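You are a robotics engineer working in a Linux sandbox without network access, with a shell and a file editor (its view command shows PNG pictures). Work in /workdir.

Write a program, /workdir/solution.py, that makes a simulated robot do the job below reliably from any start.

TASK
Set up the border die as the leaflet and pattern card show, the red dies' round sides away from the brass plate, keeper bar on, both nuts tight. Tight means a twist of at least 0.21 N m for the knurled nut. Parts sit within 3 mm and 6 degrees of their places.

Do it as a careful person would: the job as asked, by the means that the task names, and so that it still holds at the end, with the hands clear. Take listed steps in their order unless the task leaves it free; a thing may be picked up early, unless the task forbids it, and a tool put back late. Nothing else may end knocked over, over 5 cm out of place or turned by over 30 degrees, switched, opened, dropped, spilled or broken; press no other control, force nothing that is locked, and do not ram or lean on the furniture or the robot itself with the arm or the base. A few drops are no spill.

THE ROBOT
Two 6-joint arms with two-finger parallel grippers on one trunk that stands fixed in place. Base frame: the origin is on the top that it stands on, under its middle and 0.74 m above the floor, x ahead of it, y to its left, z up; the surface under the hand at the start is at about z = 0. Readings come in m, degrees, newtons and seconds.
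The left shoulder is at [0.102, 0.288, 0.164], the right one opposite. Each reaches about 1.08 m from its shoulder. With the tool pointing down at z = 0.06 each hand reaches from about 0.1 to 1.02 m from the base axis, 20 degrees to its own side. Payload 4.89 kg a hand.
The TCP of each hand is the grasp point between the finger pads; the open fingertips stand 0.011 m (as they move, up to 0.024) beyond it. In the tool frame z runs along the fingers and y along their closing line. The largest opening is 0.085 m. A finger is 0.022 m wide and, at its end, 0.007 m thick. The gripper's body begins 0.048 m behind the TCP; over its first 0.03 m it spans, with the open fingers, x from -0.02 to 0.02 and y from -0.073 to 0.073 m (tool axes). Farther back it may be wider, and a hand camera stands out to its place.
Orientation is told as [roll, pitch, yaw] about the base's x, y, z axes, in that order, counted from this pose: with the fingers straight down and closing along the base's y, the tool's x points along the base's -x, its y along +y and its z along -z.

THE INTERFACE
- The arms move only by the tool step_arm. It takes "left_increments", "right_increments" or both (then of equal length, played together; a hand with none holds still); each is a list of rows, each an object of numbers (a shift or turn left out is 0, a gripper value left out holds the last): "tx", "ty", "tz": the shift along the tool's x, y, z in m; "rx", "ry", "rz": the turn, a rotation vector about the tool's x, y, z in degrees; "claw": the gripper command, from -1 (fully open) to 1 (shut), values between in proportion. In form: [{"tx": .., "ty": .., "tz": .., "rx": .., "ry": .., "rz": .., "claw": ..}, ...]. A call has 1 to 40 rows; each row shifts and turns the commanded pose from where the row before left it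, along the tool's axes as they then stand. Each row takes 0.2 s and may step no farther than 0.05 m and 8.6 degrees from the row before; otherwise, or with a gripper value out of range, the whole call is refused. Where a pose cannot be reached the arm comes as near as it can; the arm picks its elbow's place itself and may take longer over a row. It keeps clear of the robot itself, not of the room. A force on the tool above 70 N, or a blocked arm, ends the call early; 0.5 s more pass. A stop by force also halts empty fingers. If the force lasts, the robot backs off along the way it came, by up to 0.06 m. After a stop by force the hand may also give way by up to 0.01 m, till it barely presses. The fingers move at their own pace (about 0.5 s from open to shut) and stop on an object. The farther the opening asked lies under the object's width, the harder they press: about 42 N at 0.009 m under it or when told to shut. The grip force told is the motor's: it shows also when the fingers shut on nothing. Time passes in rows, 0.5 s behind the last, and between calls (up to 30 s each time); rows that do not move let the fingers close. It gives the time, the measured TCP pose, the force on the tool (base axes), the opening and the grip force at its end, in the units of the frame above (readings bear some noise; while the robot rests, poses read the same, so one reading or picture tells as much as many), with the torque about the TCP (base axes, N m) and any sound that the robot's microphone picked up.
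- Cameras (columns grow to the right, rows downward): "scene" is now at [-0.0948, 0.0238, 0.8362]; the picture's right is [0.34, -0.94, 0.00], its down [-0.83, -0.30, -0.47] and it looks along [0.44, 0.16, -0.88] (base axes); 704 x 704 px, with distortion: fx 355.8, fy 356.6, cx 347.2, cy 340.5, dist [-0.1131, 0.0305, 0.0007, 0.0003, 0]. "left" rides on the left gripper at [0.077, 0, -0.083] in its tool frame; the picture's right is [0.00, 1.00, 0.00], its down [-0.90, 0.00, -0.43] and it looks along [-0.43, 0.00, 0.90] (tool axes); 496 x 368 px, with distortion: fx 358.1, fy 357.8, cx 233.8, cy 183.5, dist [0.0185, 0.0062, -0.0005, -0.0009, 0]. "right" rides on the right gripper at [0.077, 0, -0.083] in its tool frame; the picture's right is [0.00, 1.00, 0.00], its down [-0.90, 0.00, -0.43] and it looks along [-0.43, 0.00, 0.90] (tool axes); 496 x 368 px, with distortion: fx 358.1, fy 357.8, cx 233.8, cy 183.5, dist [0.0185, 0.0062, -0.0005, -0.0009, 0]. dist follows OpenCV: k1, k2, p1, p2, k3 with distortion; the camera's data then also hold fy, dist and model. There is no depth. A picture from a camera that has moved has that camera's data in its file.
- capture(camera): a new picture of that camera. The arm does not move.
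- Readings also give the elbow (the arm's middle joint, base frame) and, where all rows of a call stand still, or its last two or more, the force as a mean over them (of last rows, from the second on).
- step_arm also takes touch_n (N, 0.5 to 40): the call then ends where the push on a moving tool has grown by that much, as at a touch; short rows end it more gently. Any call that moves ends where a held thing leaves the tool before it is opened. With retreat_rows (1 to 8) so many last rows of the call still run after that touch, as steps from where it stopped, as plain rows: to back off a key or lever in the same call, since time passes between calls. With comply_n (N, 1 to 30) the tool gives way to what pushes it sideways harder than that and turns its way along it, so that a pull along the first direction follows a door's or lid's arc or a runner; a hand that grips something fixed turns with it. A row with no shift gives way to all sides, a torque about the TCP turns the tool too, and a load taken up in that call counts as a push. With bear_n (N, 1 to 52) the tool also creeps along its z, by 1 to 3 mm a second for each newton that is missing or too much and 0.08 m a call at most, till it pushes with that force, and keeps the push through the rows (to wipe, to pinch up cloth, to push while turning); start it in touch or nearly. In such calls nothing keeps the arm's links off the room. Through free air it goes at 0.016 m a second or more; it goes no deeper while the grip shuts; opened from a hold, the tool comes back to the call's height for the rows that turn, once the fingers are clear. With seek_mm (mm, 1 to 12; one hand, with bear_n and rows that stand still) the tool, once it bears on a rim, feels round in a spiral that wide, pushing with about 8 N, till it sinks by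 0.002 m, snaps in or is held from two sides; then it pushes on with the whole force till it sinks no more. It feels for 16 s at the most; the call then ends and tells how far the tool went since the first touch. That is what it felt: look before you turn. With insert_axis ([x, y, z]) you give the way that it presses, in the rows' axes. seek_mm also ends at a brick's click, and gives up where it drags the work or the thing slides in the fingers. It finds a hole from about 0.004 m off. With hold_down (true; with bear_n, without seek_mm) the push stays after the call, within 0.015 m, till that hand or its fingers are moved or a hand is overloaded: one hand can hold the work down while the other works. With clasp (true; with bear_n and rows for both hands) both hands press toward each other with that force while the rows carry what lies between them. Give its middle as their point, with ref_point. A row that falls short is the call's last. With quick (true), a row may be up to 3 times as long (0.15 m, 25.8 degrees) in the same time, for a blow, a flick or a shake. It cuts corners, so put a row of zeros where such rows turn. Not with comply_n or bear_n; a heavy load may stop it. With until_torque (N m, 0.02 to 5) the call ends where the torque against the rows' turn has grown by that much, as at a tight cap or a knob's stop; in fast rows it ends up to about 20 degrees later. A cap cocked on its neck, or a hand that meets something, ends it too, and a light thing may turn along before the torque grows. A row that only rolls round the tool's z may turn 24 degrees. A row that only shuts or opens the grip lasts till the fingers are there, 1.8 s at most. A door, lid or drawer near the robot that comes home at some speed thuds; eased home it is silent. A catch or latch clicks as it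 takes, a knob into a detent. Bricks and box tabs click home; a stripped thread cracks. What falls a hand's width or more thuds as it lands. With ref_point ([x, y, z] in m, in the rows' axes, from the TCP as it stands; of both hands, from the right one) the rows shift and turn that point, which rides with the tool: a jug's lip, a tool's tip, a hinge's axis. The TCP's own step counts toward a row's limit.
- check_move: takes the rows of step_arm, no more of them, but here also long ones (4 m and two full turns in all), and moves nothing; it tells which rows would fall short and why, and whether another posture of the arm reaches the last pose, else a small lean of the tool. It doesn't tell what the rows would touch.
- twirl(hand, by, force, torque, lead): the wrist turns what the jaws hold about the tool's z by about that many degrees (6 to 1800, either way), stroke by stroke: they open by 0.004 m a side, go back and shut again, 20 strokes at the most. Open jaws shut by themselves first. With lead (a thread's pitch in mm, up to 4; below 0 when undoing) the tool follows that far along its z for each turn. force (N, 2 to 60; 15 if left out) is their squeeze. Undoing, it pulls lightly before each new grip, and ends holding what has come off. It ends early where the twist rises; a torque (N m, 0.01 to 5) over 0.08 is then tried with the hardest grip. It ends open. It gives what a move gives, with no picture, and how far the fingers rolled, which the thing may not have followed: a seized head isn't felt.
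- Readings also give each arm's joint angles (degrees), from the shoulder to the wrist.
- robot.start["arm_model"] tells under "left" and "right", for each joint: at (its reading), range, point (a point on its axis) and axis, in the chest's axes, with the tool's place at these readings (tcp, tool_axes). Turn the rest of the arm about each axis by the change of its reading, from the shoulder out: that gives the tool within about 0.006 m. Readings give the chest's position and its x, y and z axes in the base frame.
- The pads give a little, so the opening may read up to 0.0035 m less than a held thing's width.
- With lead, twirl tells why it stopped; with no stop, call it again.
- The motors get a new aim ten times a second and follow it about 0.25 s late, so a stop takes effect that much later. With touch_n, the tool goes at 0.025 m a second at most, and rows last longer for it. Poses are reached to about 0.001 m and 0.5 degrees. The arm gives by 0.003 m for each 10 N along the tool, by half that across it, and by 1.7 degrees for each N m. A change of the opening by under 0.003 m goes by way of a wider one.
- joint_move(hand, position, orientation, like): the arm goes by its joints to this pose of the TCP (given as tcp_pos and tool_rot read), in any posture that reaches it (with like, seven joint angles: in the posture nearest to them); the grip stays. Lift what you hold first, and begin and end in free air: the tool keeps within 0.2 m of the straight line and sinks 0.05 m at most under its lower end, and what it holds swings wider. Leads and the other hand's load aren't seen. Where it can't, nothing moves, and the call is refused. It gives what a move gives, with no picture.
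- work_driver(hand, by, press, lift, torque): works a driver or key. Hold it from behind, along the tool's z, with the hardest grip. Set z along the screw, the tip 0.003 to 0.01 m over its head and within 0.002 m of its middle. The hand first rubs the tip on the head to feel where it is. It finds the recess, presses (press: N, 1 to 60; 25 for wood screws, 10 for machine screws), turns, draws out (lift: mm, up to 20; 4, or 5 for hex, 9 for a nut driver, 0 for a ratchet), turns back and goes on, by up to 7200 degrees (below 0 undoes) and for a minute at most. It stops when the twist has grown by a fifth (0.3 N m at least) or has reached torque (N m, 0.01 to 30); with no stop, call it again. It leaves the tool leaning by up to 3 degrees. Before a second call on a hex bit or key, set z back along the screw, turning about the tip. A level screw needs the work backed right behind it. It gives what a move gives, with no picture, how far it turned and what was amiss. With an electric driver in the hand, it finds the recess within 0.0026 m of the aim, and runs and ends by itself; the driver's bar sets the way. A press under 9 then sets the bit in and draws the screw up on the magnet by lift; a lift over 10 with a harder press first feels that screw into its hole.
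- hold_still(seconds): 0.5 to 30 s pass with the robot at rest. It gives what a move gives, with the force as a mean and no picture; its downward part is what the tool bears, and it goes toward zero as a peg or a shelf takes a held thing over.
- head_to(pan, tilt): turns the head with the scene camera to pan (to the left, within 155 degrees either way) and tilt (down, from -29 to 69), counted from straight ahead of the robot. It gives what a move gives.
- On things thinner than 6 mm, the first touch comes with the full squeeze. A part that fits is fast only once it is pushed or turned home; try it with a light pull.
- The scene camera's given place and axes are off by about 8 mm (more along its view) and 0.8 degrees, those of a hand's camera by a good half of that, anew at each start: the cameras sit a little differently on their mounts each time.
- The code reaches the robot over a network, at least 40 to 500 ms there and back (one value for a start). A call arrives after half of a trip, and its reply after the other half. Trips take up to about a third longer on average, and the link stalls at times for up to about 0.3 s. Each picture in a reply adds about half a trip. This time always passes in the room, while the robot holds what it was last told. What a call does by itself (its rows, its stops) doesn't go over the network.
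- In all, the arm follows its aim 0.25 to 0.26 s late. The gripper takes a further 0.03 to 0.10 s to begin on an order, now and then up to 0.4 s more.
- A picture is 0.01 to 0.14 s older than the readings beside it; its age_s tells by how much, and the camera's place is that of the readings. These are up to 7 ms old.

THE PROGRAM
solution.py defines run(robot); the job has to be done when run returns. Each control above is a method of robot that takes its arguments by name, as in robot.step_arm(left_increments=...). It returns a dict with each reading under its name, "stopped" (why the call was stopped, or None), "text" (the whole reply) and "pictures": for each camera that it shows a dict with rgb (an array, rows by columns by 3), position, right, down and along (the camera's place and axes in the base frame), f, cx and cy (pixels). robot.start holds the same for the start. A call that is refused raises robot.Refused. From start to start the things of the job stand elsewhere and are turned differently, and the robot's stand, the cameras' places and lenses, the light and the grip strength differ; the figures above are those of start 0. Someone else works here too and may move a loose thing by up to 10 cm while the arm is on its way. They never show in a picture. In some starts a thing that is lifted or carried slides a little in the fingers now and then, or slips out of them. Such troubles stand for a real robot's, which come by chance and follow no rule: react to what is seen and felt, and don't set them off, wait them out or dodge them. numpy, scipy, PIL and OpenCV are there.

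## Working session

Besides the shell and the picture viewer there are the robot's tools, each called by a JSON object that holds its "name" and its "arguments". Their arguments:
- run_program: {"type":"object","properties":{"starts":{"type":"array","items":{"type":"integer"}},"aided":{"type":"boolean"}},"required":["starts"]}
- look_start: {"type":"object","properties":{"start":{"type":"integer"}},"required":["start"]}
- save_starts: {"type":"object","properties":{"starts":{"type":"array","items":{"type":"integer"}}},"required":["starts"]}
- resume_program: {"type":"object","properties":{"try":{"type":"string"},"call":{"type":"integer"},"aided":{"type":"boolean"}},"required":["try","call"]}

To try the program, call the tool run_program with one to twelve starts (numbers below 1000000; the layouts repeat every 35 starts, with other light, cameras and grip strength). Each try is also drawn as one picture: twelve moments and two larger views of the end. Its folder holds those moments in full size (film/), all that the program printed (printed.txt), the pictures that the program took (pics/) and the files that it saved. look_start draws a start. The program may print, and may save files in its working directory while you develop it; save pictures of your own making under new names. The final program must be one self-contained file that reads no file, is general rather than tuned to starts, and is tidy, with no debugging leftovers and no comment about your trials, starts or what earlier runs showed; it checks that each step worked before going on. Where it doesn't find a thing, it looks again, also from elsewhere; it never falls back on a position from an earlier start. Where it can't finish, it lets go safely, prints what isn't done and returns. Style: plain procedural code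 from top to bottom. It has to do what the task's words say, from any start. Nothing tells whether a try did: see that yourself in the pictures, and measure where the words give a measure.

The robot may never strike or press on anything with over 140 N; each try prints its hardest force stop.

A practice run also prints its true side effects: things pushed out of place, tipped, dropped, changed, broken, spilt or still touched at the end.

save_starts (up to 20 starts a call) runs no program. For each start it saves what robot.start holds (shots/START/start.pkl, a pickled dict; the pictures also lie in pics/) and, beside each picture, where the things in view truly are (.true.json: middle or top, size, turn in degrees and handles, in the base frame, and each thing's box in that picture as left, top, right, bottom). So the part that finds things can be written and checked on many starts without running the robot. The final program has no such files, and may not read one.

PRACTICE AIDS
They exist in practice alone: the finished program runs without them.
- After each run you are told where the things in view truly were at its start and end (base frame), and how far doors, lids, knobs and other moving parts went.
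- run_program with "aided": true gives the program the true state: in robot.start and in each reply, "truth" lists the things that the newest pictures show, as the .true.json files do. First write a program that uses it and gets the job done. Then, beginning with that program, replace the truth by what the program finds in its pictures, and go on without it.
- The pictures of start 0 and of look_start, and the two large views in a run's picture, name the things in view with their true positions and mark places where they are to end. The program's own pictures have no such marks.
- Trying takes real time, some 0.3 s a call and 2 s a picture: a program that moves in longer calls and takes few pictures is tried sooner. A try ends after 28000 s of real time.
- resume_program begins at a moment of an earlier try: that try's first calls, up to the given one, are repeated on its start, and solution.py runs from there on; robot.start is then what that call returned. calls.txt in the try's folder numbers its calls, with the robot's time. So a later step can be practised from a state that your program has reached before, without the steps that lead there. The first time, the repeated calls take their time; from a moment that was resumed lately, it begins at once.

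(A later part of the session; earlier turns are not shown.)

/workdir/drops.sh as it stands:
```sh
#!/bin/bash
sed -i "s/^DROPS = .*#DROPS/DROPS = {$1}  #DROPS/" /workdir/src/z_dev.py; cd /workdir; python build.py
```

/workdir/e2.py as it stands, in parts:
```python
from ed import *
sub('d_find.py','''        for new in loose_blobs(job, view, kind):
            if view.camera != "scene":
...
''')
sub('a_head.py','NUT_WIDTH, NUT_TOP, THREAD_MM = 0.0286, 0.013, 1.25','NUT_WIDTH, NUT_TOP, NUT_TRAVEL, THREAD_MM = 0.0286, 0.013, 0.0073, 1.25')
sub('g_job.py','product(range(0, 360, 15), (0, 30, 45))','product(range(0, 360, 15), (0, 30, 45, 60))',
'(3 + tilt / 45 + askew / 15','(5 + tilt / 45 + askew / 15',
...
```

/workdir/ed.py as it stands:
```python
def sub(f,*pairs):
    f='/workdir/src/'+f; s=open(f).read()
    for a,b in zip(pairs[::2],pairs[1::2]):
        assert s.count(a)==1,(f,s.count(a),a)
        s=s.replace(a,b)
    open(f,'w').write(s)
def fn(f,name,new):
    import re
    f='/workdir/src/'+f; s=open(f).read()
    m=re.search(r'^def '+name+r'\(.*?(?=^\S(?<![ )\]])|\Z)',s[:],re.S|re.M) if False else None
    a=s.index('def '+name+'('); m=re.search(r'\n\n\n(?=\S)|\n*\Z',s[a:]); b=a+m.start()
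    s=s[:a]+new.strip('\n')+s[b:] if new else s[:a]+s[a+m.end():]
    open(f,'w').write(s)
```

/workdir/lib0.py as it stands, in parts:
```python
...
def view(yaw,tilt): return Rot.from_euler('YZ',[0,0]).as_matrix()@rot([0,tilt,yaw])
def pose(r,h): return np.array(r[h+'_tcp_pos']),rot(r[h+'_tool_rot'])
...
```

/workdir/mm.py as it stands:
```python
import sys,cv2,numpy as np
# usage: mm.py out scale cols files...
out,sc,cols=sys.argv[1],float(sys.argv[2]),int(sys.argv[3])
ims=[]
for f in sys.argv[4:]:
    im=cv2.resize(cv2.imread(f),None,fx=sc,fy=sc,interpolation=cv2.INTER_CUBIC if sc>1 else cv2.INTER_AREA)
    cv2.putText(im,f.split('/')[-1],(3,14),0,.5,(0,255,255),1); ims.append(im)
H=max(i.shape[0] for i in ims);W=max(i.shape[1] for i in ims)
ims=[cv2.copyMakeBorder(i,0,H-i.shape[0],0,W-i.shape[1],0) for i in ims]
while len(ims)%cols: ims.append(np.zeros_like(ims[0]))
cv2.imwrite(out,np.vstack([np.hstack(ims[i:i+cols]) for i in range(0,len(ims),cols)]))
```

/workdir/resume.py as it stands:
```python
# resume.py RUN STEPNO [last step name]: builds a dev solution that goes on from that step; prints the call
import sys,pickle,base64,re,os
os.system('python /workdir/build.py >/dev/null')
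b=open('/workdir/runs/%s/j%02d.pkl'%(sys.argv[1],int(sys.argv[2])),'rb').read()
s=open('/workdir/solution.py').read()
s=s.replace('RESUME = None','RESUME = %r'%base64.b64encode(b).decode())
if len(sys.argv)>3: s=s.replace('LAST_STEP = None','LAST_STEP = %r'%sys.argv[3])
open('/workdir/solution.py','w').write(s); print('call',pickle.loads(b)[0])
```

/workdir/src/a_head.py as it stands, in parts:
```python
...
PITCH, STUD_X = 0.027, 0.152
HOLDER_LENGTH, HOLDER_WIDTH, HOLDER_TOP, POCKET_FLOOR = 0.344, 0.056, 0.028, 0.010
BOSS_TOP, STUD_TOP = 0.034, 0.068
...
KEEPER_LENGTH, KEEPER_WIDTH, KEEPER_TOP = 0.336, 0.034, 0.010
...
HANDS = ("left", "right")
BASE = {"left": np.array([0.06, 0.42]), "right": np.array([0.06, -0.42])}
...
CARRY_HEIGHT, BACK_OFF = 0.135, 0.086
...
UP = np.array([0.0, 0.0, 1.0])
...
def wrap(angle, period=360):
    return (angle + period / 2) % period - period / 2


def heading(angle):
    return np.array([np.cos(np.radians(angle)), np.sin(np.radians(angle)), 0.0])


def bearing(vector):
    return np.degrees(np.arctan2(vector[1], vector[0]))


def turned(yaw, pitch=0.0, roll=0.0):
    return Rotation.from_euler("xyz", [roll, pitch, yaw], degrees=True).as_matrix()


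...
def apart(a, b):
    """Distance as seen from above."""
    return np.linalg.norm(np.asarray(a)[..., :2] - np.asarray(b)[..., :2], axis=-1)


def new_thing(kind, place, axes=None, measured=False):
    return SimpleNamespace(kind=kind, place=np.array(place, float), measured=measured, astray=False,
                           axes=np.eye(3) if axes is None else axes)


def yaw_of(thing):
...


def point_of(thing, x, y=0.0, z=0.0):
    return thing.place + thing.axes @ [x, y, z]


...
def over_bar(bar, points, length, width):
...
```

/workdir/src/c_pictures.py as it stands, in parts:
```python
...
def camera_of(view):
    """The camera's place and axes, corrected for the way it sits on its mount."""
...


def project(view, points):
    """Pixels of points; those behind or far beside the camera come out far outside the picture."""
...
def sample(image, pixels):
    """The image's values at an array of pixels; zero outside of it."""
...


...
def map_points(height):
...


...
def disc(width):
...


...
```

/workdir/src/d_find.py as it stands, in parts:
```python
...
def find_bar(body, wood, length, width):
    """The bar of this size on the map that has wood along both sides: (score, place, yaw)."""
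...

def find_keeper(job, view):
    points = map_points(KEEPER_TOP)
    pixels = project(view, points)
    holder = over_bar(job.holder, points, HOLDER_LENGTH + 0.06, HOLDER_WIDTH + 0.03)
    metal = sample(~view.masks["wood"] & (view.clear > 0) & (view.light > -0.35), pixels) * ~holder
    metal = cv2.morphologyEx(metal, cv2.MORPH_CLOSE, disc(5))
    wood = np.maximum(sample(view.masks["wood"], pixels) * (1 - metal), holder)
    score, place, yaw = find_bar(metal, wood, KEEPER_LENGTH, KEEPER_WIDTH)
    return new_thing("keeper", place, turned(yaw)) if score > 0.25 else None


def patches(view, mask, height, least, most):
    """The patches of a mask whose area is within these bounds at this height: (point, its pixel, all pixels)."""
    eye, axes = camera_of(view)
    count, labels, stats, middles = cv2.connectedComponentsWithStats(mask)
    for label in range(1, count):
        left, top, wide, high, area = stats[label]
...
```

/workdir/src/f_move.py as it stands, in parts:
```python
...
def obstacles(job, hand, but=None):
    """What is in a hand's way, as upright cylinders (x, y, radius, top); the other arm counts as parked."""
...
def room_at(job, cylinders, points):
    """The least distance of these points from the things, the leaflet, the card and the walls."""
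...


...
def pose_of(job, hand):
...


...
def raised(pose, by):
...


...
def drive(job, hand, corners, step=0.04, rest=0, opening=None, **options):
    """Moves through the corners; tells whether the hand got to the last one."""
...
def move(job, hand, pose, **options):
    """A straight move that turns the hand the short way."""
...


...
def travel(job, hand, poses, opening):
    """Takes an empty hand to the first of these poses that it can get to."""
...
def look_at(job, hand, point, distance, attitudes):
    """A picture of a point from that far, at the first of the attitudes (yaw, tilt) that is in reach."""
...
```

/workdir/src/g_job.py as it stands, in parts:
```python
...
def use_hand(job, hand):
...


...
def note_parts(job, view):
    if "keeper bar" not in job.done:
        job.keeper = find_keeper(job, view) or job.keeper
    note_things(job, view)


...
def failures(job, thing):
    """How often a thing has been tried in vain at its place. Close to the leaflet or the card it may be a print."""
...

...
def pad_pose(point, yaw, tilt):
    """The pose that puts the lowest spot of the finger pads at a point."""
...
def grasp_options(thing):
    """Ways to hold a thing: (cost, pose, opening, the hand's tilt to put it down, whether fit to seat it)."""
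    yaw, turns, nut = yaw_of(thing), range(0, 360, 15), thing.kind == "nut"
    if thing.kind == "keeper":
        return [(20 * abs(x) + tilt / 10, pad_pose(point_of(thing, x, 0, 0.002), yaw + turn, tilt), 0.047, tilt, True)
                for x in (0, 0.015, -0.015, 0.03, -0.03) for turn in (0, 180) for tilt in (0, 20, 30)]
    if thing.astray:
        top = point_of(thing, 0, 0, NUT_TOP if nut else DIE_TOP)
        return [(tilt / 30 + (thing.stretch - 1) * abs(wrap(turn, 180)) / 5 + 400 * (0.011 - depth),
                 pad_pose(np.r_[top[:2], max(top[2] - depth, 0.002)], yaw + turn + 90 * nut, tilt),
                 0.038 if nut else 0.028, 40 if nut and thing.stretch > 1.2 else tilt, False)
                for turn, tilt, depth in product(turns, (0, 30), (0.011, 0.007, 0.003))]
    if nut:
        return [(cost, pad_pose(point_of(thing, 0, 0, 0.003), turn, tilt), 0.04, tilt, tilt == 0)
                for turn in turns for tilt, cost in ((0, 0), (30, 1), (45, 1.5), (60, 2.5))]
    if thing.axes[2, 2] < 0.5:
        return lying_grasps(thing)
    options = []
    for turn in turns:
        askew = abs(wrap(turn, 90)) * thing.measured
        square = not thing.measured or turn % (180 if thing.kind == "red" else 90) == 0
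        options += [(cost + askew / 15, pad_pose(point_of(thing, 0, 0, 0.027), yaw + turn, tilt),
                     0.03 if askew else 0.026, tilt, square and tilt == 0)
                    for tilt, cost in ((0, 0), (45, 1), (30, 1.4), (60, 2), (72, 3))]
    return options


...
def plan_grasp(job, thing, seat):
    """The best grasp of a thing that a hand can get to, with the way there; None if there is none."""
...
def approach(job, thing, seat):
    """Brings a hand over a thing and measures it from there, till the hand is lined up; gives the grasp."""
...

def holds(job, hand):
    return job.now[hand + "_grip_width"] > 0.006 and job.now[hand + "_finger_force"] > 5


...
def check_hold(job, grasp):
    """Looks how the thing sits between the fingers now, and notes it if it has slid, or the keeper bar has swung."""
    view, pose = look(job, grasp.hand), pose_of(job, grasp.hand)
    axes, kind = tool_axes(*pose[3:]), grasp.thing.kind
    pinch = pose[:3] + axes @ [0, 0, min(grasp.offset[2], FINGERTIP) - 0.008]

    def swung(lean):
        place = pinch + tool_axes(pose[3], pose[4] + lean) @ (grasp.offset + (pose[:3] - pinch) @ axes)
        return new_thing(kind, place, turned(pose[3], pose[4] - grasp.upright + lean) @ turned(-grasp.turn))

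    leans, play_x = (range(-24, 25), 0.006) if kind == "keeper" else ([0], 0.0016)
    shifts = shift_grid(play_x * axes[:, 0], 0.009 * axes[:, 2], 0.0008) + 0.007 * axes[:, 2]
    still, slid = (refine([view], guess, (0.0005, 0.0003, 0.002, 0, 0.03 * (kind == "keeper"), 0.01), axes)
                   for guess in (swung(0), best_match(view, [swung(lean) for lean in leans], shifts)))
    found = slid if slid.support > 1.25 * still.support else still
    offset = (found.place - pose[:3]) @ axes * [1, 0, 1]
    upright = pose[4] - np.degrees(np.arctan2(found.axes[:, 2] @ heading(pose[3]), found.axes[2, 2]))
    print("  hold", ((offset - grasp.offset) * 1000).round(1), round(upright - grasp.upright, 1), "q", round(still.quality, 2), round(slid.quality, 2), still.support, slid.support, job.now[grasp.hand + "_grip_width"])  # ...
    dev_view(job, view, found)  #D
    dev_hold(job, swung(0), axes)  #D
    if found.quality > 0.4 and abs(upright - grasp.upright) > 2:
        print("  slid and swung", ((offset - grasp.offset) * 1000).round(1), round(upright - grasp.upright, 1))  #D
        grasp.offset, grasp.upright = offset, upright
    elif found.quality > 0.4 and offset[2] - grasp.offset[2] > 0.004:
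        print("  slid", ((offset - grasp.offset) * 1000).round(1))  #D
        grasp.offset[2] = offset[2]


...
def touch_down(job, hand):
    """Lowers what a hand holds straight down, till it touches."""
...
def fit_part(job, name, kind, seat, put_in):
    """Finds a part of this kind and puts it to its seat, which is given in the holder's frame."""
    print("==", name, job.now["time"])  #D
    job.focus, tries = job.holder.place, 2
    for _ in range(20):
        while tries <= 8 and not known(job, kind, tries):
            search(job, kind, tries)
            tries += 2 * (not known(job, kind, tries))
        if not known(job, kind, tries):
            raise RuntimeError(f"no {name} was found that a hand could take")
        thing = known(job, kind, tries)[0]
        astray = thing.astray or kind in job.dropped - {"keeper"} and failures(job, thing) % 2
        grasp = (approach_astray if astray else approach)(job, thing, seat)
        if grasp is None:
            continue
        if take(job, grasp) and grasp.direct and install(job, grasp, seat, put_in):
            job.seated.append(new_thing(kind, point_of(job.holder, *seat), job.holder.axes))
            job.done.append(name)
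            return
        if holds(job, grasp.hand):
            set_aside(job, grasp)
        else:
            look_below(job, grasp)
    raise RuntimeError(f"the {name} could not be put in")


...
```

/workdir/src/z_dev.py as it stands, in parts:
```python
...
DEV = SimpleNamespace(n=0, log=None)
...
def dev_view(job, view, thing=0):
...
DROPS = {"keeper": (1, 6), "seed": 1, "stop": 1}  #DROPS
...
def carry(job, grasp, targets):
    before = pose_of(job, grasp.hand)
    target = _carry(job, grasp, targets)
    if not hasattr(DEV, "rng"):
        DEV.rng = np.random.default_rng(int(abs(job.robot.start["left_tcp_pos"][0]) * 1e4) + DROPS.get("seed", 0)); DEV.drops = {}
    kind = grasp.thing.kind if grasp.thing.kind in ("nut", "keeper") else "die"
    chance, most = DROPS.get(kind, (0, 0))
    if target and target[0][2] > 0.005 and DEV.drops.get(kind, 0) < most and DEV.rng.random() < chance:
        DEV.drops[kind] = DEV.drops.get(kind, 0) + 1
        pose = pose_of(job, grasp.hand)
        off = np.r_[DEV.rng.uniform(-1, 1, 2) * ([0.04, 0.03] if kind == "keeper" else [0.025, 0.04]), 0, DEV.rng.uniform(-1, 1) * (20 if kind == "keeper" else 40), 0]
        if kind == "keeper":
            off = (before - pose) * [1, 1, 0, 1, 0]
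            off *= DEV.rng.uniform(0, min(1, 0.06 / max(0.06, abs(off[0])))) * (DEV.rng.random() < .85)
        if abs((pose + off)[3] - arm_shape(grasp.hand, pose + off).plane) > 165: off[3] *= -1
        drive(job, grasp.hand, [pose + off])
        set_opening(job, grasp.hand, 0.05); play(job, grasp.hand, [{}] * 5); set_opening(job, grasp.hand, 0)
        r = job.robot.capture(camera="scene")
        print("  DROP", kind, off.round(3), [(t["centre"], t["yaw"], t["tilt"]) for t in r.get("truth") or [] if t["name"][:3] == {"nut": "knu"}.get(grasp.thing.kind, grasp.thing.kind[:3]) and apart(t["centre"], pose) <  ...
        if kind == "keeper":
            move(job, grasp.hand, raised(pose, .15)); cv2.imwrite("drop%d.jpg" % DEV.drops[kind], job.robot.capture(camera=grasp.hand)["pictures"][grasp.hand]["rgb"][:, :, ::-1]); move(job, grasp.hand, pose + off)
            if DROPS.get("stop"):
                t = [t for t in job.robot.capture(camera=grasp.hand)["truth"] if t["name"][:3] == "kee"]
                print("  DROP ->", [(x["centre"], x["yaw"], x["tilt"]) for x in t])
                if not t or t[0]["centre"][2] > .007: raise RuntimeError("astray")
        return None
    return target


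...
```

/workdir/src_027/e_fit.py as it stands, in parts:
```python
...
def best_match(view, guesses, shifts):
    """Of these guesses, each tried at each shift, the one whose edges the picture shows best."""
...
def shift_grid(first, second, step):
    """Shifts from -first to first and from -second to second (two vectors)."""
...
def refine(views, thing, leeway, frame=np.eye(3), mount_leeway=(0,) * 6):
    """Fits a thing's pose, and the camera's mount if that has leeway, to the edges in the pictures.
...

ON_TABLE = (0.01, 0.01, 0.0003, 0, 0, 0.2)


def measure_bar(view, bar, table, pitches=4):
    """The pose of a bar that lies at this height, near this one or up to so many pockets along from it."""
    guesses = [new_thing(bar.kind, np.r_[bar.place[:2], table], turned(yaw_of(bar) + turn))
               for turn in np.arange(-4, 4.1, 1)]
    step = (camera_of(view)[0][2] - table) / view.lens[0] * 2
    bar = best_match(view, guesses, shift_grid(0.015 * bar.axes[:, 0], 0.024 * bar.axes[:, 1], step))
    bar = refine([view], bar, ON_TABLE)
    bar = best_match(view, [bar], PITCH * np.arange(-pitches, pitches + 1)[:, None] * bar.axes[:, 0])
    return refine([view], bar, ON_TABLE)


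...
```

View /workdir/v/k1.png

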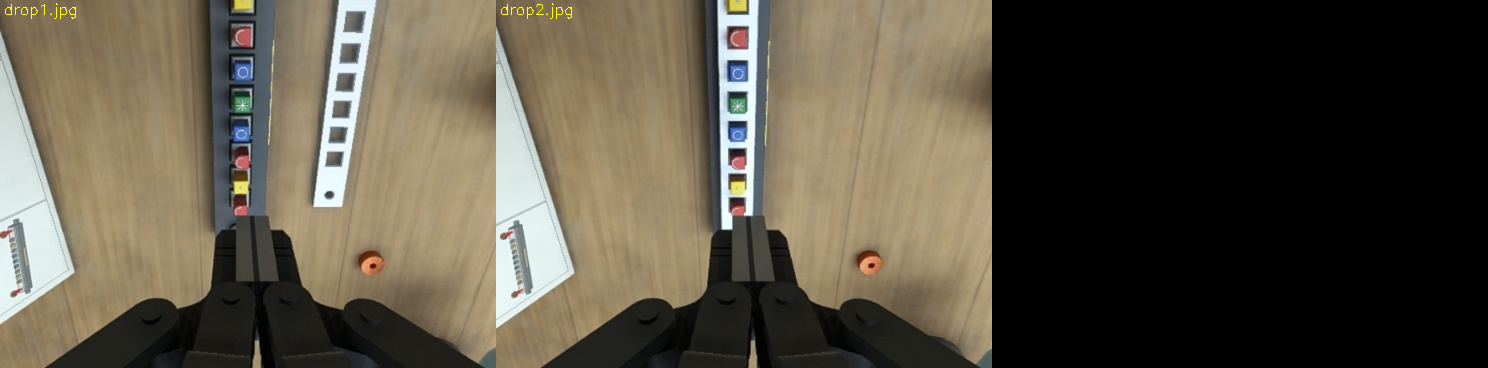

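```bash
cd /workdir && cp -r src src_030 && python - <<'E'
from ed import *
fn('d_find.py','find_keeper','''
def find_keeper(job, view):
    """The keeper bar, as a strip of metal on the table. After a fall it may lie at or on the holder, and is astray."""
    points, fallen = map_points(KEEPER_TOP), "keeper" in job.dropped
    pixels = project(view, points)
    holder = over_bar(job.holder, points, HOLDER_LENGTH + 0.06, HOLDER_WIDTH + 0.03)
    metal = np.where(holder, sample(view.masks["white"], pixels) * fallen,
                     sample(~view.masks["wood"] & (view.clear > 0) & (view.light > -0.35), pixels))
    metal = cv2.morphologyEx(metal, cv2.MORPH_CLOSE, disc(5))
    wood = np.maximum(sample(view.masks["wood"], pixels), holder) * (1 - metal)
    score, place, yaw = find_bar(metal, wood, KEEPER_LENGTH, KEEPER_WIDTH)
    keeper = new_thing("keeper", place, turned(yaw))
    keeper.astray = fallen and (holder & over_bar(keeper, points, KEEPER_LENGTH, KEEPER_WIDTH + 0.02)).any()
    print("   keeper", round(score, 2), place.round(3), yaw, keeper.astray)  #D
    return keeper if score > 0.25 else None
''')
s=open('src/e_fit.py').read()
s=s.rstrip('\n')+'''


def measure_fallen_keeper(job, views):
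    """The keeper bar in any posture, from two views across it. It is sought where their planes of sight meet."""
    strips, eyes = [find_keeper(job, view) for view in views], [camera_of(view)[0] for view in views]
    if not all(strips):
        return None
    rays = [[point_of(strip, side * KEEPER_LENGTH / 2, 0, KEEPER_TOP) - eye for side in (-1, 1)]
            for strip, eye in zip(strips, eyes)]
    normal = np.cross(*rays[1])
    start, end = (eyes[0] + ray * ((eyes[1] - eyes[0]) @ normal) / (ray @ normal) for ray in rays[0])
    yaw, pitch = bearing(end - start), np.degrees(np.arctan2((start - end)[2], apart(start, end)))
    sight = sum(rays[0]) / np.linalg.norm(sum(rays[0]))
    shifts, fits = shift_grid(0.03 * turned(yaw, pitch)[:, 0], 0.008 * heading(yaw + 90), 0.0015), []
    for depth, roll in product((-0.008, 0, 0.008), range(-75, 91, 15)):
        postures = [turned(yaw + turn, pitch + lean, roll) for turn, lean in product((-1, 0, 1), (-3, 0, 3))]
        guesses = [new_thing("keeper", (start + end) / 2 + depth * sight - axes[:, 2] * KEEPER_TOP / 2, axes)
                   for axes in postures]
        fits.append(best_match(views[0], guesses, shifts))
    free = (0.01, 0.01, 0.01, 0.1, 0.1, 0.1)
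    fits = sorted(fits, key=lambda fit: -fit.score)[:8]
    found = max((refine(views, refine(views[:1], fit, free), free) for fit in fits), key=lambda fit: fit.support)
    print("   fallen", ((start + end) / 2).round(3), round(yaw, 1), round(pitch, 1), "->", point_of(found, 0, 0, .005).round(4), Rotation.from_matrix(found.axes).as_euler("xyz", degrees=True).round(1), "q", round(found.quality, 2))  #D
    return found if found.quality > 0.35 else None


'''
open('src/e_fit.py','w').write(s)
sub('a_head.py','''def point_of(''','''def lean_of(thing, yaw):
    """How far a thing's top leans toward this bearing."""
    return np.degrees(np.arctan2(thing.axes[:, 2] @ heading(yaw), thing.axes[2, 2]))


def point_of(''')
sub('g_job.py','''        return [(20 * abs(x) + tilt / 10, pad_pose(point_of(thing, x, 0, 0.002), yaw + turn, tilt), 0.047, tilt, True)
                for x in (0, 0.015, -0.015, 0.03, -0.03) for turn in (0, 180) for tilt in (0, 20, 30)]
''','''        return [(20 * abs(x) + tilt / 10,
                 pad_pose(point_of(thing, x, 0, 0.002), yaw + turn, tilt + round(lean_of(thing, yaw + turn))),
                 0.047, tilt, True)
                for x, turn, tilt in product((0, 0.015, -0.015, 0.03, -0.03), (0, 180), (0, 20, 30))
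                if abs(lean_of(thing, yaw + 90)) < 12]
''',
'''pose[4] - np.degrees(np.arctan2(found.axes[:, 2] @ heading(pose[3]), found.axes[2, 2]))''','''pose[4] - lean_of(found, pose[3])''',
'''def holds(job, hand):''','''def approach_fallen_keeper(job, thing, seat):
    """Looks at the fallen keeper bar from two sides and brings a hand over it; gives the grasp.

    If the fingers can't take it as it lies, they draw it clear instead.
    """
    job.failures.append((thing.kind, thing.place))
    hand = min(HANDS, key=lambda each: abs(apart(thing.place, BASE[each]) - 0.42) + 0.1 * job.parked[each])
    use_hand(job, hand)
    across = wrap(yaw_of(thing) + 90, 180)
    views = [look_at(job, hand, thing.place + HOLDER_TOP * UP, 0.32,
                     [(across + turn, tilt) for tilt in tilts for turn in (0, 20, -20, 40, -40)])
             for tilts in ((5, -5), (35, 28))]
    found = all(views) and measure_fallen_keeper(job, views)
    [dev_view(job, view, found or None) for view in views if view]  #D
    if not found:
        return None
    job.keeper, found.astray = found, found.place[2] > 0.003
    grasp = plan_grasp(job, found, seat)
    if grasp is None:
        draw_clear(job, hand, found)
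    return grasp if grasp and drive(job, grasp.hand, grasp.route, rest=2, opening=grasp.opening) else None


def draw_clear(job, hand, bar):
    """Presses the shut fingers on the keeper bar and draws it away from what it lies against."""
    use_hand(job, hand)
    cylinders, middle = obstacles(job, hand, bar), point_of(bar, 0, 0, KEEPER_TOP / 2)
    way = max((side * heading(yaw_of(bar) + 90) for side in (-1, 1)),
              key=lambda each: room_at(job, cylinders, np.array([middle * [1, 1, 0] + 0.06 * each])))
    over = np.r_[middle[:2], STUD_TOP + 0.03] + 0.006 * way
    if travel(job, hand, [pad_pose(over, yaw_of(bar) + turn, 0) for turn in (90, -90)], 0):
        touch_down(job, hand)
        print("  draw", pose_of(job, hand).round(3), way.round(2))  #D
        move(job, hand, pose_of(job, hand) + np.r_[0.035 * way, 0, 0], step=0.003, bear_n=12)
        print("  drew", pose_of(job, hand).round(3), job.now[hand + "_ft_force"], job.now["stopped"])  #D
        move(job, hand, raised(pose_of(job, hand), BACK_OFF))
        job.keeper = new_thing("keeper", middle * [1, 1, 0] + 0.03 * way, turned(yaw_of(bar)))
        job.keeper.astray = True


def holds(job, hand):''',
'''        astray = thing.astray or kind in job.dropped - {"keeper"} and failures(job, thing) % 2
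        grasp = (approach_astray if astray else approach)(job, thing, seat)
''','''        if thing.astray or kind in job.dropped and failures(job, thing) % 2:
            grasp = (approach_fallen_keeper if kind == "keeper" else approach_astray)(job, thing, seat)
        else:
            grasp = approach(job, thing, seat)
''')
sub('z_dev.py','''            off *= DEV.rng.uniform(0, min(1, 0.06 / max(0.06, abs(off[0])))) * (DEV.rng.random() < .85)
''','''            off *= 0
            off[:4] += [DEV.rng.choice([-1, 1]) * DEV.rng.uniform(0, .05), DEV.rng.uniform(-.05, .05), 0, DEV.rng.uniform(-1, 1) * DEV.rng.choice([1, 5, 30])]
''','''            move(job, grasp.hand, raised(pose, .15)); cv2.imwrite("drop%d.jpg" % DEV.drops[kind], job.robot.capture(camera=grasp.hand)["pictures"][grasp.hand]["rgb"][:, :, ::-1]); move(job, grasp.hand, pose + off)
            if DROPS.get("stop"):
                t = [t for t in job.robot.capture(camera=grasp.hand)["truth"] if t["name"][:3] == "kee"]
                print("  DROP ->", [(x["centre"], x["yaw"], x["tilt"]) for x in t])
                if not t or t[0]["centre"][2] > .007: raise RuntimeError("astray")
''','''            job.failures = []; move(job, grasp.hand, pose)
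''')
E
./drops.sh '"keeper": (1, 6), "seed": 1'; python resume.py 028_start66 9 "keeper bar"
```

```text
1732 lines
call 305
```

{"name": "resume_program", "arguments": {"try": "028_start66", "call": 305, "aided": true}}

```text
start 66: the program ran to its end; ended at 677 s after 231 calls; force stops 0; side effects: none; picture: runs/031_start66/film.png
truly, at the start (base frame, m): red scale die middle [0.236, 0.115, 0.025], turned 21.0 degrees; yellow dot die middle [0.184, 0.033, 0.025], turned -54.0 degrees; red scale die middle [0.496, -0.03, 0.025], turned 65.0 degrees; blue ring die middle [0.417, 0.123, 0.025], turned 13.0 degrees; green star die middle [0.248, 0.36, 0.025], turned -22.0 degrees; blue ring die middle [0.413, -0.041, 0.025], turned 92.0 degrees; red scale die middle [0.391, -0.149, 0.025], turned 15.0 degrees; yellow dot die middle [0.233, 0.193, 0.025], turned -139.0 degrees; red scale die middle [0.315, -0.389, 0.025], turned -113.0 degrees; keeper bar middle [0.237, -0.089, 0.005], turned -90.0 degrees; knurled nut middle [0.158, 0.212, 0.007], turned -68.0 degrees; knurled nut middle [0.166, -0.194, 0.007], turned 71.0 degrees; pattern card middle [0.578, -0.444, 0.05], turned -85.0 degrees; die leaflet middle [0.642, 0.025, 0.133], turned -87.0 degrees; white line die middle [0.32, -0.32, 0.025], turned -96.0 degrees; white line die middle [0.255, 0.32, 0.025], turned 7.0 degrees
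truly, at the end (base frame, m): red scale die middle [0.325, 0.054, 0.035], turned -90.0 degrees; yellow dot die middle [0.325, 0.081, 0.035], turned 0.0 degrees; red scale die middle [0.325, 0.108, 0.035], turned -90.0 degrees; blue ring die middle [0.325, -0.027, 0.035], turned 0.0 degrees; green star die middle [0.325, 0.0, 0.035], turned 0.0 degrees; blue ring die middle [0.325, 0.027, 0.035], turned 90.0 degrees; red scale die middle [0.325, -0.054, 0.035], turned -90.0 degrees; yellow dot die middle [0.325, -0.081, 0.035], turned -90.0 degrees; red scale die middle [0.325, -0.108, 0.035], turned -90.0 degrees; keeper bar middle [0.324, 0.0, 0.039], turned -90.0 degrees; knurled nut middle [0.158, 0.212, 0.007], turned -68.0 degrees; knurled nut middle [0.166, -0.194, 0.007], turned 71.0 degrees
calls 231 cpu 38 ['Stopped, as enough. Not done: nut 1, nut 2\n']
```

```bash
cd /workdir && cut -c1-170 runs/031_start66/dev.txt | head -120
```

```text
== keeper bar 378.5
  plan keeper right [ 0.236 -0.088  0.026 90.     0.   ] 0.12 True True
   keeper 0.68 [ 0.236 -0.088  0.   ] -90.0 False
   measured keeper [ 0.2366 -0.0888  0.0001] -90.4 up 1.0 q 0.76
   vs truth #3 [-0.4  0.2  0.1] yaw -0.4 tilt 0
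  plan keeper right [ 0.237 -0.089  0.026 89.629  0.   ] 0.12 True True
  took 0.0339 33.6 [0.0003 0.     0.0266] [-0.3, -1.1, -0.3]
  DROP keeper [-0.024  0.031  0.    -0.166 -0.   ] [([0.228, 0.03, 0.005], -89.0, 0)]
  recover None 0.0
   keeper 0.71 [0.229 0.031 0.   ] -88.5 False
  plan keeper right [ 0.229  0.031  0.026 91.5    0.   ] 0.1 True True
   keeper 0.63 [0.229 0.031 0.   ] -88.5 False
   measured keeper [0.2273 0.0307 0.0001] -88.5 up 1.0 q 0.73
   vs truth #32 [-0.7  0.7  0.1] yaw 0.5 tilt 0
  plan keeper right [ 0.227  0.031  0.026 91.516  0.   ] 0.1 True True
  took 0.0344 33.3 [-0.0001  0.      0.0261] [-1.1, -0.5, 0.1]
   keeper 0.62 [0.229 0.031 0.   ] -88.5 False
  plan keeper right [ 0.229  0.031  0.026 91.5    0.   ] 0.1 True True
   keeper 0.63 [0.229 0.031 0.   ] -88.5 False
   measured keeper [0.2272 0.0319 0.    ] -88.3 up 1.0 q 0.72
   vs truth #53 [-0.8 -0.1  0. ] yaw -0.3 tilt 0
  plan keeper right [ 0.227  0.032  0.026 91.653  0.   ] 0.1 True True
  took 0.0341 33.8 [0.0003 0.     0.0256] [-1.7, -0.7, 1.3]
  DROP keeper [-0.004 -0.036  0.    -8.337 -0.   ] [([0.324, -0.037, 0.066], -98.0, 2)]
  recover None 0.0
   keeper 0.3 [0.325 0.006 0.   ] -99.0 True
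   keeper 0.49 [ 0.355 -0.011  0.   ] -99.0 True
   keeper 0.51 [ 0.313 -0.044  0.   ] -99.0 True
   fallen [ 0.329 -0.005  0.068] -99.0 -0.0 -> [ 0.3236 -0.0368  0.0657] [  0.7  -0.1 -98.4] q 0.7
   vs truth #79 [-0.4  0.2 -0.3] yaw -0.4 tilt 2
   vs truth #82 [-0.4  0.2 -0.3] yaw -0.4 tilt 2
  plan keeper right [ 0.324 -0.037  0.087 81.568  0.   ] 0.38 True True
  took 0.0338 34.0 [0.     0.     0.0261] [-0.6, 0.1, -0.2]
  DROP keeper [  0.044  -0.036   0.    -22.34    0.   ] [([0.423, -0.053, 0.005], -103.0, 180)]
  recover None 0.0
   keeper 0.48 [ 0.423 -0.052  0.   ] -103.5 True
   keeper 0.88 [ 0.423 -0.052  0.   ] -103.5 True
   keeper 0.77 [ 0.423 -0.052  0.   ] -103.5 True
   fallen [ 0.423 -0.052  0.01 ] -103.5 0.0 -> [ 0.4234 -0.053   0.0044] [  -1.8    0.  -103.2] q 0.8
   vs truth #112 [ 0.4 -0.  -0.6] yaw -0.2 tilt 180
   vs truth #115 [ 0.4 -0.  -0.6] yaw -0.2 tilt 180
  plan keeper right [ 0.423 -0.053  0.025 76.773  0.   ] 0.39 True True
  took 0.0341 34.1 [0.0001 0.     0.026 ] [1.1, 0.2, 0.1]
  DROP keeper [ 0.031 -0.036  0.     4.014  0.   ] [([0.373, -0.029, 0.005], -90.0, 180)]
  recover None 0.0
   keeper 0.49 [ 0.376 -0.028  0.   ] -90.0 True
   keeper 0.67 [ 0.372 -0.028  0.   ] -90.0 True
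   keeper 0.86 [ 0.376 -0.028  0.   ] -90.0 True
   fallen [ 0.375 -0.028  0.002] -90.0 0.0 -> [ 0.3723 -0.0288  0.0061] [-11.9   0.3 -90. ] q 0.66
   vs truth #143 [-0.7  0.2  1.1] yaw 0.0 tilt 180
   vs truth #146 [-0.7  0.2  1.1] yaw 0.0 tilt 180
  draw [ 0.379 -0.027  0.034  0.2    0.2  ] [1. 0. 0.]
  drew [ 0.412 -0.027  0.034  0.2   -0.1  ] [-6.2, -0.2, 13.3] None
   keeper 0.88 [ 0.404 -0.026  0.   ] -93.0 False
   keeper 0.74 [ 0.408 -0.027  0.   ] -93.0 False
   fallen [ 0.407 -0.026  0.002] -93.0 0.0 -> [ 0.4057 -0.0278  0.0046] [ -2.4   0.1 -92.7] q 0.72
   vs truth #154 [-0.3  0.2 -0.4] yaw 0.3 tilt 180
   vs truth #157 [-0.3  0.2 -0.4] yaw 0.3 tilt 180
  plan keeper right [ 0.406 -0.028  0.026 87.265  0.   ] 0.4 True True
  took 0.034 33.9 [ 0.0001 -0.      0.026 ] [-0.4, -0.7, 0.4]
  DROP keeper [ 0.006  0.007  0.    -0.025  0.   ] [([0.408, 0.009, 0.005], -87.0, 180)]
  recover None 0.0003
   keeper 0.65 [0.407 0.007 0.   ] -87.0 False
  plan keeper right [ 0.407  0.007  0.026 93.     0.   ] 0.15 True True
   keeper 0.62 [0.407 0.007 0.   ] -87.0 False
   measured keeper [0.4077 0.0093 0.0001] -87.1 up 1.0 q 0.76
   vs truth #184 [-0.3  0.3  0.1] yaw -0.1 tilt 180
  plan keeper right [ 0.408  0.009  0.026 92.897  0.   ] 0.14 True True
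  took 0.0339 33.9 [-0.    -0.     0.026] [-0.8, -0.6, 0.8]
  DROP keeper [ 0.03  -0.01   0.     2.065  0.   ] [([0.419, -0.005, 0.005], -85.0, 0)]
  recover None 0.0
   keeper 0.64 [ 0.419 -0.005  0.   ] -84.0 False
  plan keeper right [ 0.419 -0.005  0.026 96.     0.   ] 0.17 True True
   keeper 0.63 [ 0.419 -0.005  0.   ] -84.0 False
   measured keeper [ 0.419  -0.0044  0.0001] -84.7 up 1.0 q 0.75
   vs truth #208 [0.  0.6 0.1] yaw 0.3 tilt 0
  plan keeper right [ 0.419 -0.004  0.026 95.33   0.   ] 0.15 True True
  took 0.034 33.8 [0.0004 0.     0.0266] [0.7, 0.7, -0.6]
  hold [ 0.1 -0.   1.1] 0.8 q 0.57 0.6 73 75 0.034
   vs truth #222 [-0.4  0.6 -1. ] yaw 0.3 tilt 0
   true slide [ 0.8 -0.4  0.1] tilt 0
  lowered 0.6 [-0.5 -0.1  0.6  0.1 -0.1] True [0.3, 0.0, -2.1]
   vs truth #229 [0.1 0.2 0.1] yaw 0.2 tilt 0
  shows [-0.0006  0.      0.0001] 0.82
Stopped, as enough. Not done: nut 1, nut 2
```

```bash
cd /workdir && R=runs/031_start66; python mm.py v/k1.png 0.5 3 $R/d079.jpg $R/d082.jpg $R/d112.jpg $R/d115.jpg $R/d143.jpg $R/d146.jpg; sed -n 24,40p $R/log.txt | cut -c1-250
```

```text
31 step_arm right t=413.0 [0.23, 0.0322, 0.1777] [-0.1, 0.0, 91.3] F[0.2, 1.5, -0.5] M[-0.04, -0.01, -0.01] w=0.085 g=0.0 {'right_increments': 6} None | 
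34 step_arm right t=415.2 [0.2301, 0.0321, 0.1778] [-0.1, 0.0, 91.3] F[0.4, -0.5, -0.4] M[-0.03, -0.01, -0.01] w=0.0473 g=0.0 {'right_increments': 1} None | 
35 step_arm right t=421.1 [0.2272, 0.0313, 0.0462] [-0.1, 0.1, 91.8] F[0.1, -0.1, 0.7] M[-0.02, 0.0, 0.01] w=0.0473 g=0.0 {'right_increments': 14, 'touch_n': 10} None | 
36 step_arm right t=421.9 [0.2283, 0.0312, 0.0437] [-0.1, 0.1, 91.2] F[0.1, 0.6, -0.4] M[0.02, 0.01, 0.0] w=0.0473 g=0.1 {'right_increments': 1, 'touch_n': 10} None | 
37 step_arm right t=422.7 [0.2261, 0.0304, 0.0439] [0.4, 0.0, 91.8] F[0.2, -0.6, 0.5] M[0.01, -0.02, -0.01] w=0.0473 g=0.0 {'right_increments': 1, 'touch_n': 10} None | 
38 step_arm right t=423.5 [0.2274, 0.0302, 0.0437] [-0.1, 0.1, 91.8] F[-0.7, -0.5, -0.2] M[0.04, -0.03, -0.03] w=0.0473 g=0.1 {'right_increments': 1, 'touch_n': 10} None | 
39 step_arm right t=424.8 [0.2279, 0.0306, 0.0266] [-0.1, 0.1, 91.3] F[-0.1, 0.5, -0.4] M[0.01, 0.0, 0.03] w=0.0473 g=0.1 {'right_increments': 4, 'touch_n': 8} None | 
40 step_arm right t=425.6 [0.2268, 0.0305, 0.0254] [-0.1, -0.4, 91.3] F[-0.6, -0.3, -0.1] M[0.0, 0.0, 0.01] w=0.0473 g=0.0 {'right_increments': 1, 'touch_n': 10} None | 
41 step_arm right t=426.4 [0.2267, 0.0316, 0.0263] [-0.1, 0.1, 91.8] F[-0.5, -0.1, 0.0] M[-0.02, 0.01, -0.03] w=0.0473 g=0.1 {'right_increments': 1, 'touch_n': 10} None | 
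42 step_arm right t=427.2 [0.2277, 0.0306, 0.0262] [0.4, 0.0, 91.3] F[-0.8, 0.0, -0.7] M[0.03, -0.04, -0.05] w=0.0473 g=0.0 {'right_increments': 1, 'touch_n': 10} None | 
43 step_arm right t=428.0 [0.2277, 0.0306, 0.0262] [-0.1, 0.0, 91.3] F[0.4, 0.6, 0.2] M[0.0, -0.03, 0.03] w=0.0473 g=0.1 {'right_increments': 1, 'touch_n': 10} None | 
44 step_arm right t=429.4 [0.2271, 0.0304, 0.0263] [-0.1, 0.0, 91.7] F[-1.1, -0.5, 0.1] M[0.23, -0.04, 0.02] w=0.0344 g=33.3 {'right_increments': 1} None | 
45 step_arm right t=430.2 [0.2279, 0.0303, 0.0366] [-0.1, 0.0, 91.2] F[-0.3, -0.2, -2.2] M[0.05, 0.0, 0.0] w=0.0344 g=33.5 {'right_increments': 1} None | 
46 step_arm right t=431.2 [0.2267, 0.0313, 0.1152] [-0.1, 0.0, 91.2] F[0.9, 0.1, -0.6] M[0.01, 0.0, 0.02] w=0.0232 g=0.1 {'right_increments': 2} None | 
47 step_arm right t=432.2 [0.227, 0.0315, 0.1154] [-0.1, 0.0, 91.2] F[-0.2, 0.3, -0.5] M[0.03, 0.0, 0.03] w=0.0474 g=0.2 {'right_increments': 1} None | 
48 step_arm right t=434.0 [0.2276, 0.0309, 0.2644] [-0.1, 0.0, 91.2] F[-0.1, 0.4, 0.8] M[0.0, 0.0, 0.02] w=0.0474 g=0.1 {'right_increments': 6} None | 
49 step_arm right t=434.9 [0.2277, 0.031, 0.2643] [-0.1, 0.0, 91.2] F[0.3, 0.3, 0.0] M[0.01, -0.01, -0.01] w=0.085 g=0.2 {'right_increments': 1} None | 
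```

View /workdir/v/k1.png

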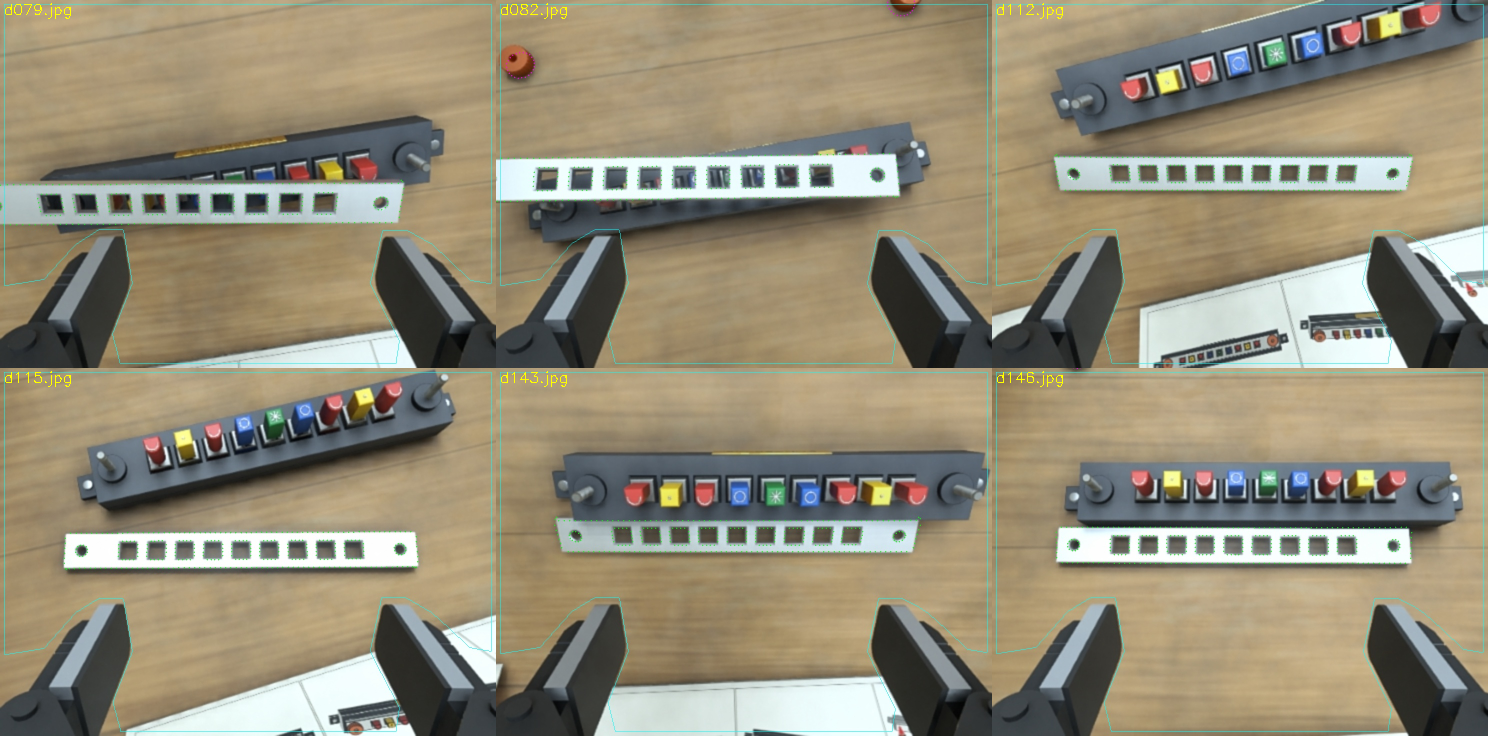

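```bash
cd /workdir && python - <<'E'
from ed import *
sub('e_fit.py','''shift_grid(0.03 * turned(yaw, pitch)[:, 0], 0.008''','''shift_grid(0.015 * turned(yaw, pitch)[:, 0], 0.008''',
'''    free = (0.01, 0.01, 0.01, 0.1, 0.1, 0.1)
    fits = sorted(fits, key=lambda fit: -fit.score)[:8]
    found = max((refine(views, refine(views[:1], fit, free), free) for fit in fits), key=lambda fit: fit.support)
''','''    fits = [best_pitch(views[0], refine(views[:1], fit, ANY_POSTURE), 4)
            for fit in sorted(fits, key=lambda fit: -fit.score)[:8]]
    found = max((refine(views, fit, ANY_POSTURE) for fit in fits), key=lambda fit: fit.support)
''',
'''ON_TABLE = (0.01, 0.01, 0.0003, 0, 0, 0.2)
''','''ON_TABLE, ANY_POSTURE = (0.01, 0.01, 0.0003, 0, 0, 0.2), (0.01, 0.01, 0.01, 0.1, 0.1, 0.1)


def best_pitch(view, bar, pitches):
    """The bar, shifted along by up to so many pockets to where it matches best."""
    return best_match(view, [bar], PITCH * np.arange(-pitches, pitches + 1)[:, None] * bar.axes[:, 0])
''',
'''    bar = refine([view], bar, ON_TABLE)
    bar = best_match(view, [bar], PITCH * np.arange(-pitches, pitches + 1)[:, None] * bar.axes[:, 0])
    return refine([view], bar, ON_TABLE)
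''','''    return refine([view], best_pitch(view, refine([view], bar, ON_TABLE), pitches), ON_TABLE)
''')
sub('g_job.py','HOLDER_TOP * UP, 0.32,\n                     [(across','HOLDER_TOP * UP, 0.35,\n                     [(across')
sub('z_dev.py','DEV.rng.uniform(0, .05), DEV.rng.uniform(-.05, .05)','DEV.rng.uniform(0, .03), DEV.rng.uniform(-.07, .07)')
E
./drops.sh '"keeper": (1, 9), "seed": 2'; python resume.py 028_start61 9 "keeper bar"
cat > kd.sh <<'E'
grep -v "plan keeper\|recover\|^   keeper\|measured\|true slide" runs/$1*/dev.txt | cut -c1-150 | awk '/vs truth/{if(p)next; p=1; print; next}{p=0; print}'
E
chmod +x kd.sh
```

```text
1735 lines
call 419
```

{"name": "resume_program", "arguments": {"try": "028_start61", "call": 419, "aided": true}}

```text
start 61: the program ran to its end; ended at 962 s after 293 calls; force stops 0; side effects: none; picture: runs/032_start61/film.png
truly, at the start (base frame, m): red scale die middle [0.038, 0.294, 0.025], turned -121.0 degrees; yellow dot die middle [0.407, -0.112, 0.025], turned -61.0 degrees; red scale die middle [0.151, 0.114, 0.025], turned -121.0 degrees; blue ring die middle [0.445, 0.254, 0.025], turned -148.0 degrees; green star die middle [0.435, 0.384, 0.025], turned -16.0 degrees; blue ring die middle [0.311, -0.362, 0.025], turned -4.0 degrees; red scale die middle [0.078, -0.273, 0.025], turned -105.0 degrees; yellow dot die middle [0.377, 0.362, 0.025], turned -149.0 degrees; red scale die middle [0.256, -0.2, 0.025], turned 3.0 degrees; keeper bar middle [0.245, 0.188, 0.005], turned -93.0 degrees; knurled nut middle [0.394, 0.47, 0.007], turned -78.0 degrees; knurled nut middle [0.258, -0.1, 0.007], turned -160.0 degrees; die leaflet middle [0.623, 0.044, 0.133], turned -94.0 degrees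; white line die middle [0.32, -0.22, 0.025], turned -96.0 degrees
truly, at the end (base frame, m): red scale die middle [0.325, 0.208, 0.035], turned -90.0 degrees; yellow dot die middle [0.325, 0.181, 0.035], turned -90.0 degrees; red scale die middle [0.325, 0.154, 0.035], turned -90.0 degrees; blue ring die middle [0.325, 0.127, 0.035], turned 180.0 degrees; green star die middle [0.325, 0.1, 0.035], turned -90.0 degrees; blue ring die middle [0.325, 0.073, 0.035], turned -90.0 degrees; red scale die middle [0.325, -0.008, 0.035], turned -90.0 degrees; yellow dot die middle [0.325, 0.019, 0.035], turned -90.0 degrees; red scale die middle [0.325, 0.046, 0.035], turned -90.0 degrees; keeper bar middle [0.326, 0.1, 0.039], turned -90.0 degrees; knurled nut middle [0.394, 0.47, 0.007], turned -78.0 degrees; knurled nut middle [0.258, -0.1, 0.007], turned -160.0 degrees
calls 293 cpu 34 ['Stopped, as enough. Not done: nut 1, nut 2\n']
```

```bash
cd /workdir && ./kd.sh 032 | head -90
```

```text
== keeper bar 560.6
   vs truth #3 [ 0.4  0.7 -0.1] yaw 0.1 tilt 0
  took 0.0341 32.2 [ 0.0147 -0.      0.0252] [-0.1, -0.6, 0.2]
  DROP keeper [-0.027 -0.003  0.    25.329  0.   ] [([0.25, 0.079, 0.012], -91.0, 2)]
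   vs truth #32 [ -0.2 -26.5  -6.8] yaw 0.2 tilt 2
  took 0.0342 31.9 [0.0002 0.     0.0259] [0.7, 0.0, 1.2]
  DROP keeper [ 0.003 -0.069  0.     2.114 -0.   ] [([0.254, 0.069, 0.012], -85.0, 2)]
   fallen [0.254 0.07  0.009] -85.0 -2.9 -> [0.2538 0.0696 0.0114] [ -1.1  -2.3 -84.8] q 0.68
   vs truth #60 [-0.2  0.6 -0.6] yaw 0.2 tilt 2
  took 0.0341 31.9 [-0.0045 -0.      0.026 ] [0.9, -0.3, 0.2]
  DROP keeper [-0.003 -0.015  0.    -0.446 -0.   ] [([0.234, 0.082, 0.005], -83.0, 180)]
   vs truth #91 [ 0.   0.3 -0.1] yaw -0.4 tilt 180
  took 0.0339 31.9 [ 0.0008 -0.      0.0259] [-1.1, -0.7, 0.4]
  DROP keeper [-0.001 -0.035  0.    -0.152 -0.   ] [([0.325, 0.065, 0.066], -91.0, 180)]
   fallen [0.324 0.09  0.074] -90.0 0.0 -> [0.3246 0.0657 0.0649] [  0.1  -0.1 -90.5] q 0.72
   vs truth #123 [-0.4  0.7 -1.1] yaw 0.5 tilt 180
  took 0.034 31.5 [-0.     -0.      0.0255] [-0.1, 0.3, 0.3]
  DROP keeper [-0.004  0.035  0.    -5.521  0.   ] [([0.229, 0.14, 0.005], -98.0, 180)]
   vs truth #152 [-0.   1.8 -0.3] yaw 0.4 tilt 180
  took 0.0339 31.6 [ 0.0001 -0.      0.0263] [-2.5, -0.1, 4.3]
  DROP keeper [ 0.019 -0.028  0.     0.266  0.   ] [([0.465, 0.084, 0.005], -78.0, 180)]
   vs truth #178 [ 0.1  0.1 -0. ] yaw -0.2 tilt 180
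  took 0.0339 32.2 [0.     0.     0.0267] [-0.1, 0.1, -0.3]
  DROP keeper [-0.024  0.023  0.     1.698  0.   ] [([0.198, 0.107, 0.005], -77.0, 180)]
   vs truth #206 [-0.4  0.7 -0.1] yaw -0.6 tilt 180
  took 0.0338 31.8 [ 0.0004 -0.      0.0259] [-0.2, 0.1, -0.6]
  DROP keeper [ 0.011 -0.049  0.     4.248 -0.   ] [([0.392, 0.059, 0.005], -91.0, 0)]
   fallen [0.392 0.057 0.01 ] -91.5 0.0 -> [0.3914 0.0591 0.0043] [ -3.1   0.  -91.3] q 0.71
   vs truth #235 [-0.6  0.1 -0.7] yaw -0.3 tilt 0
  took 0.0341 32.6 [-0.0112 -0.      0.0255] [-1.4, -0.2, 0.7]
  DROP keeper [ 0.03   0.046  0.     0.966 -0.   ] [([0.398, 0.144, 0.005], -94.0, 180)]
   fallen [0.398 0.143 0.002] -94.5 0.0 -> [0.3982 0.144  0.0042] [ -1.6  -0.1 -94.4] q 0.75
   vs truth #265 [ 0.2  0.  -0.8] yaw -0.4 tilt 180
  took 0.0339 31.2 [-0.0156  0.      0.0263] [-1.0, 0.0, -0.2]
  hold [ 0.4  0.  -0. ] 0.5 q 0.56 0.65 64 74 0.0339
   vs truth #284 [ 0.1  1.  -1.2] yaw -0.6 tilt 179
  lowered -0.7 [ 0.8  0.2 -0.7 -0.2 -0.1] True [-0.7, 0.0, -2.1]
   vs truth #291 [0.2 0.3 0. ] yaw -0.1 tilt 180
  shows [0.0013 0.     0.    ] 0.77
Stopped, as enough. Not done: nut 1, nut 2
```

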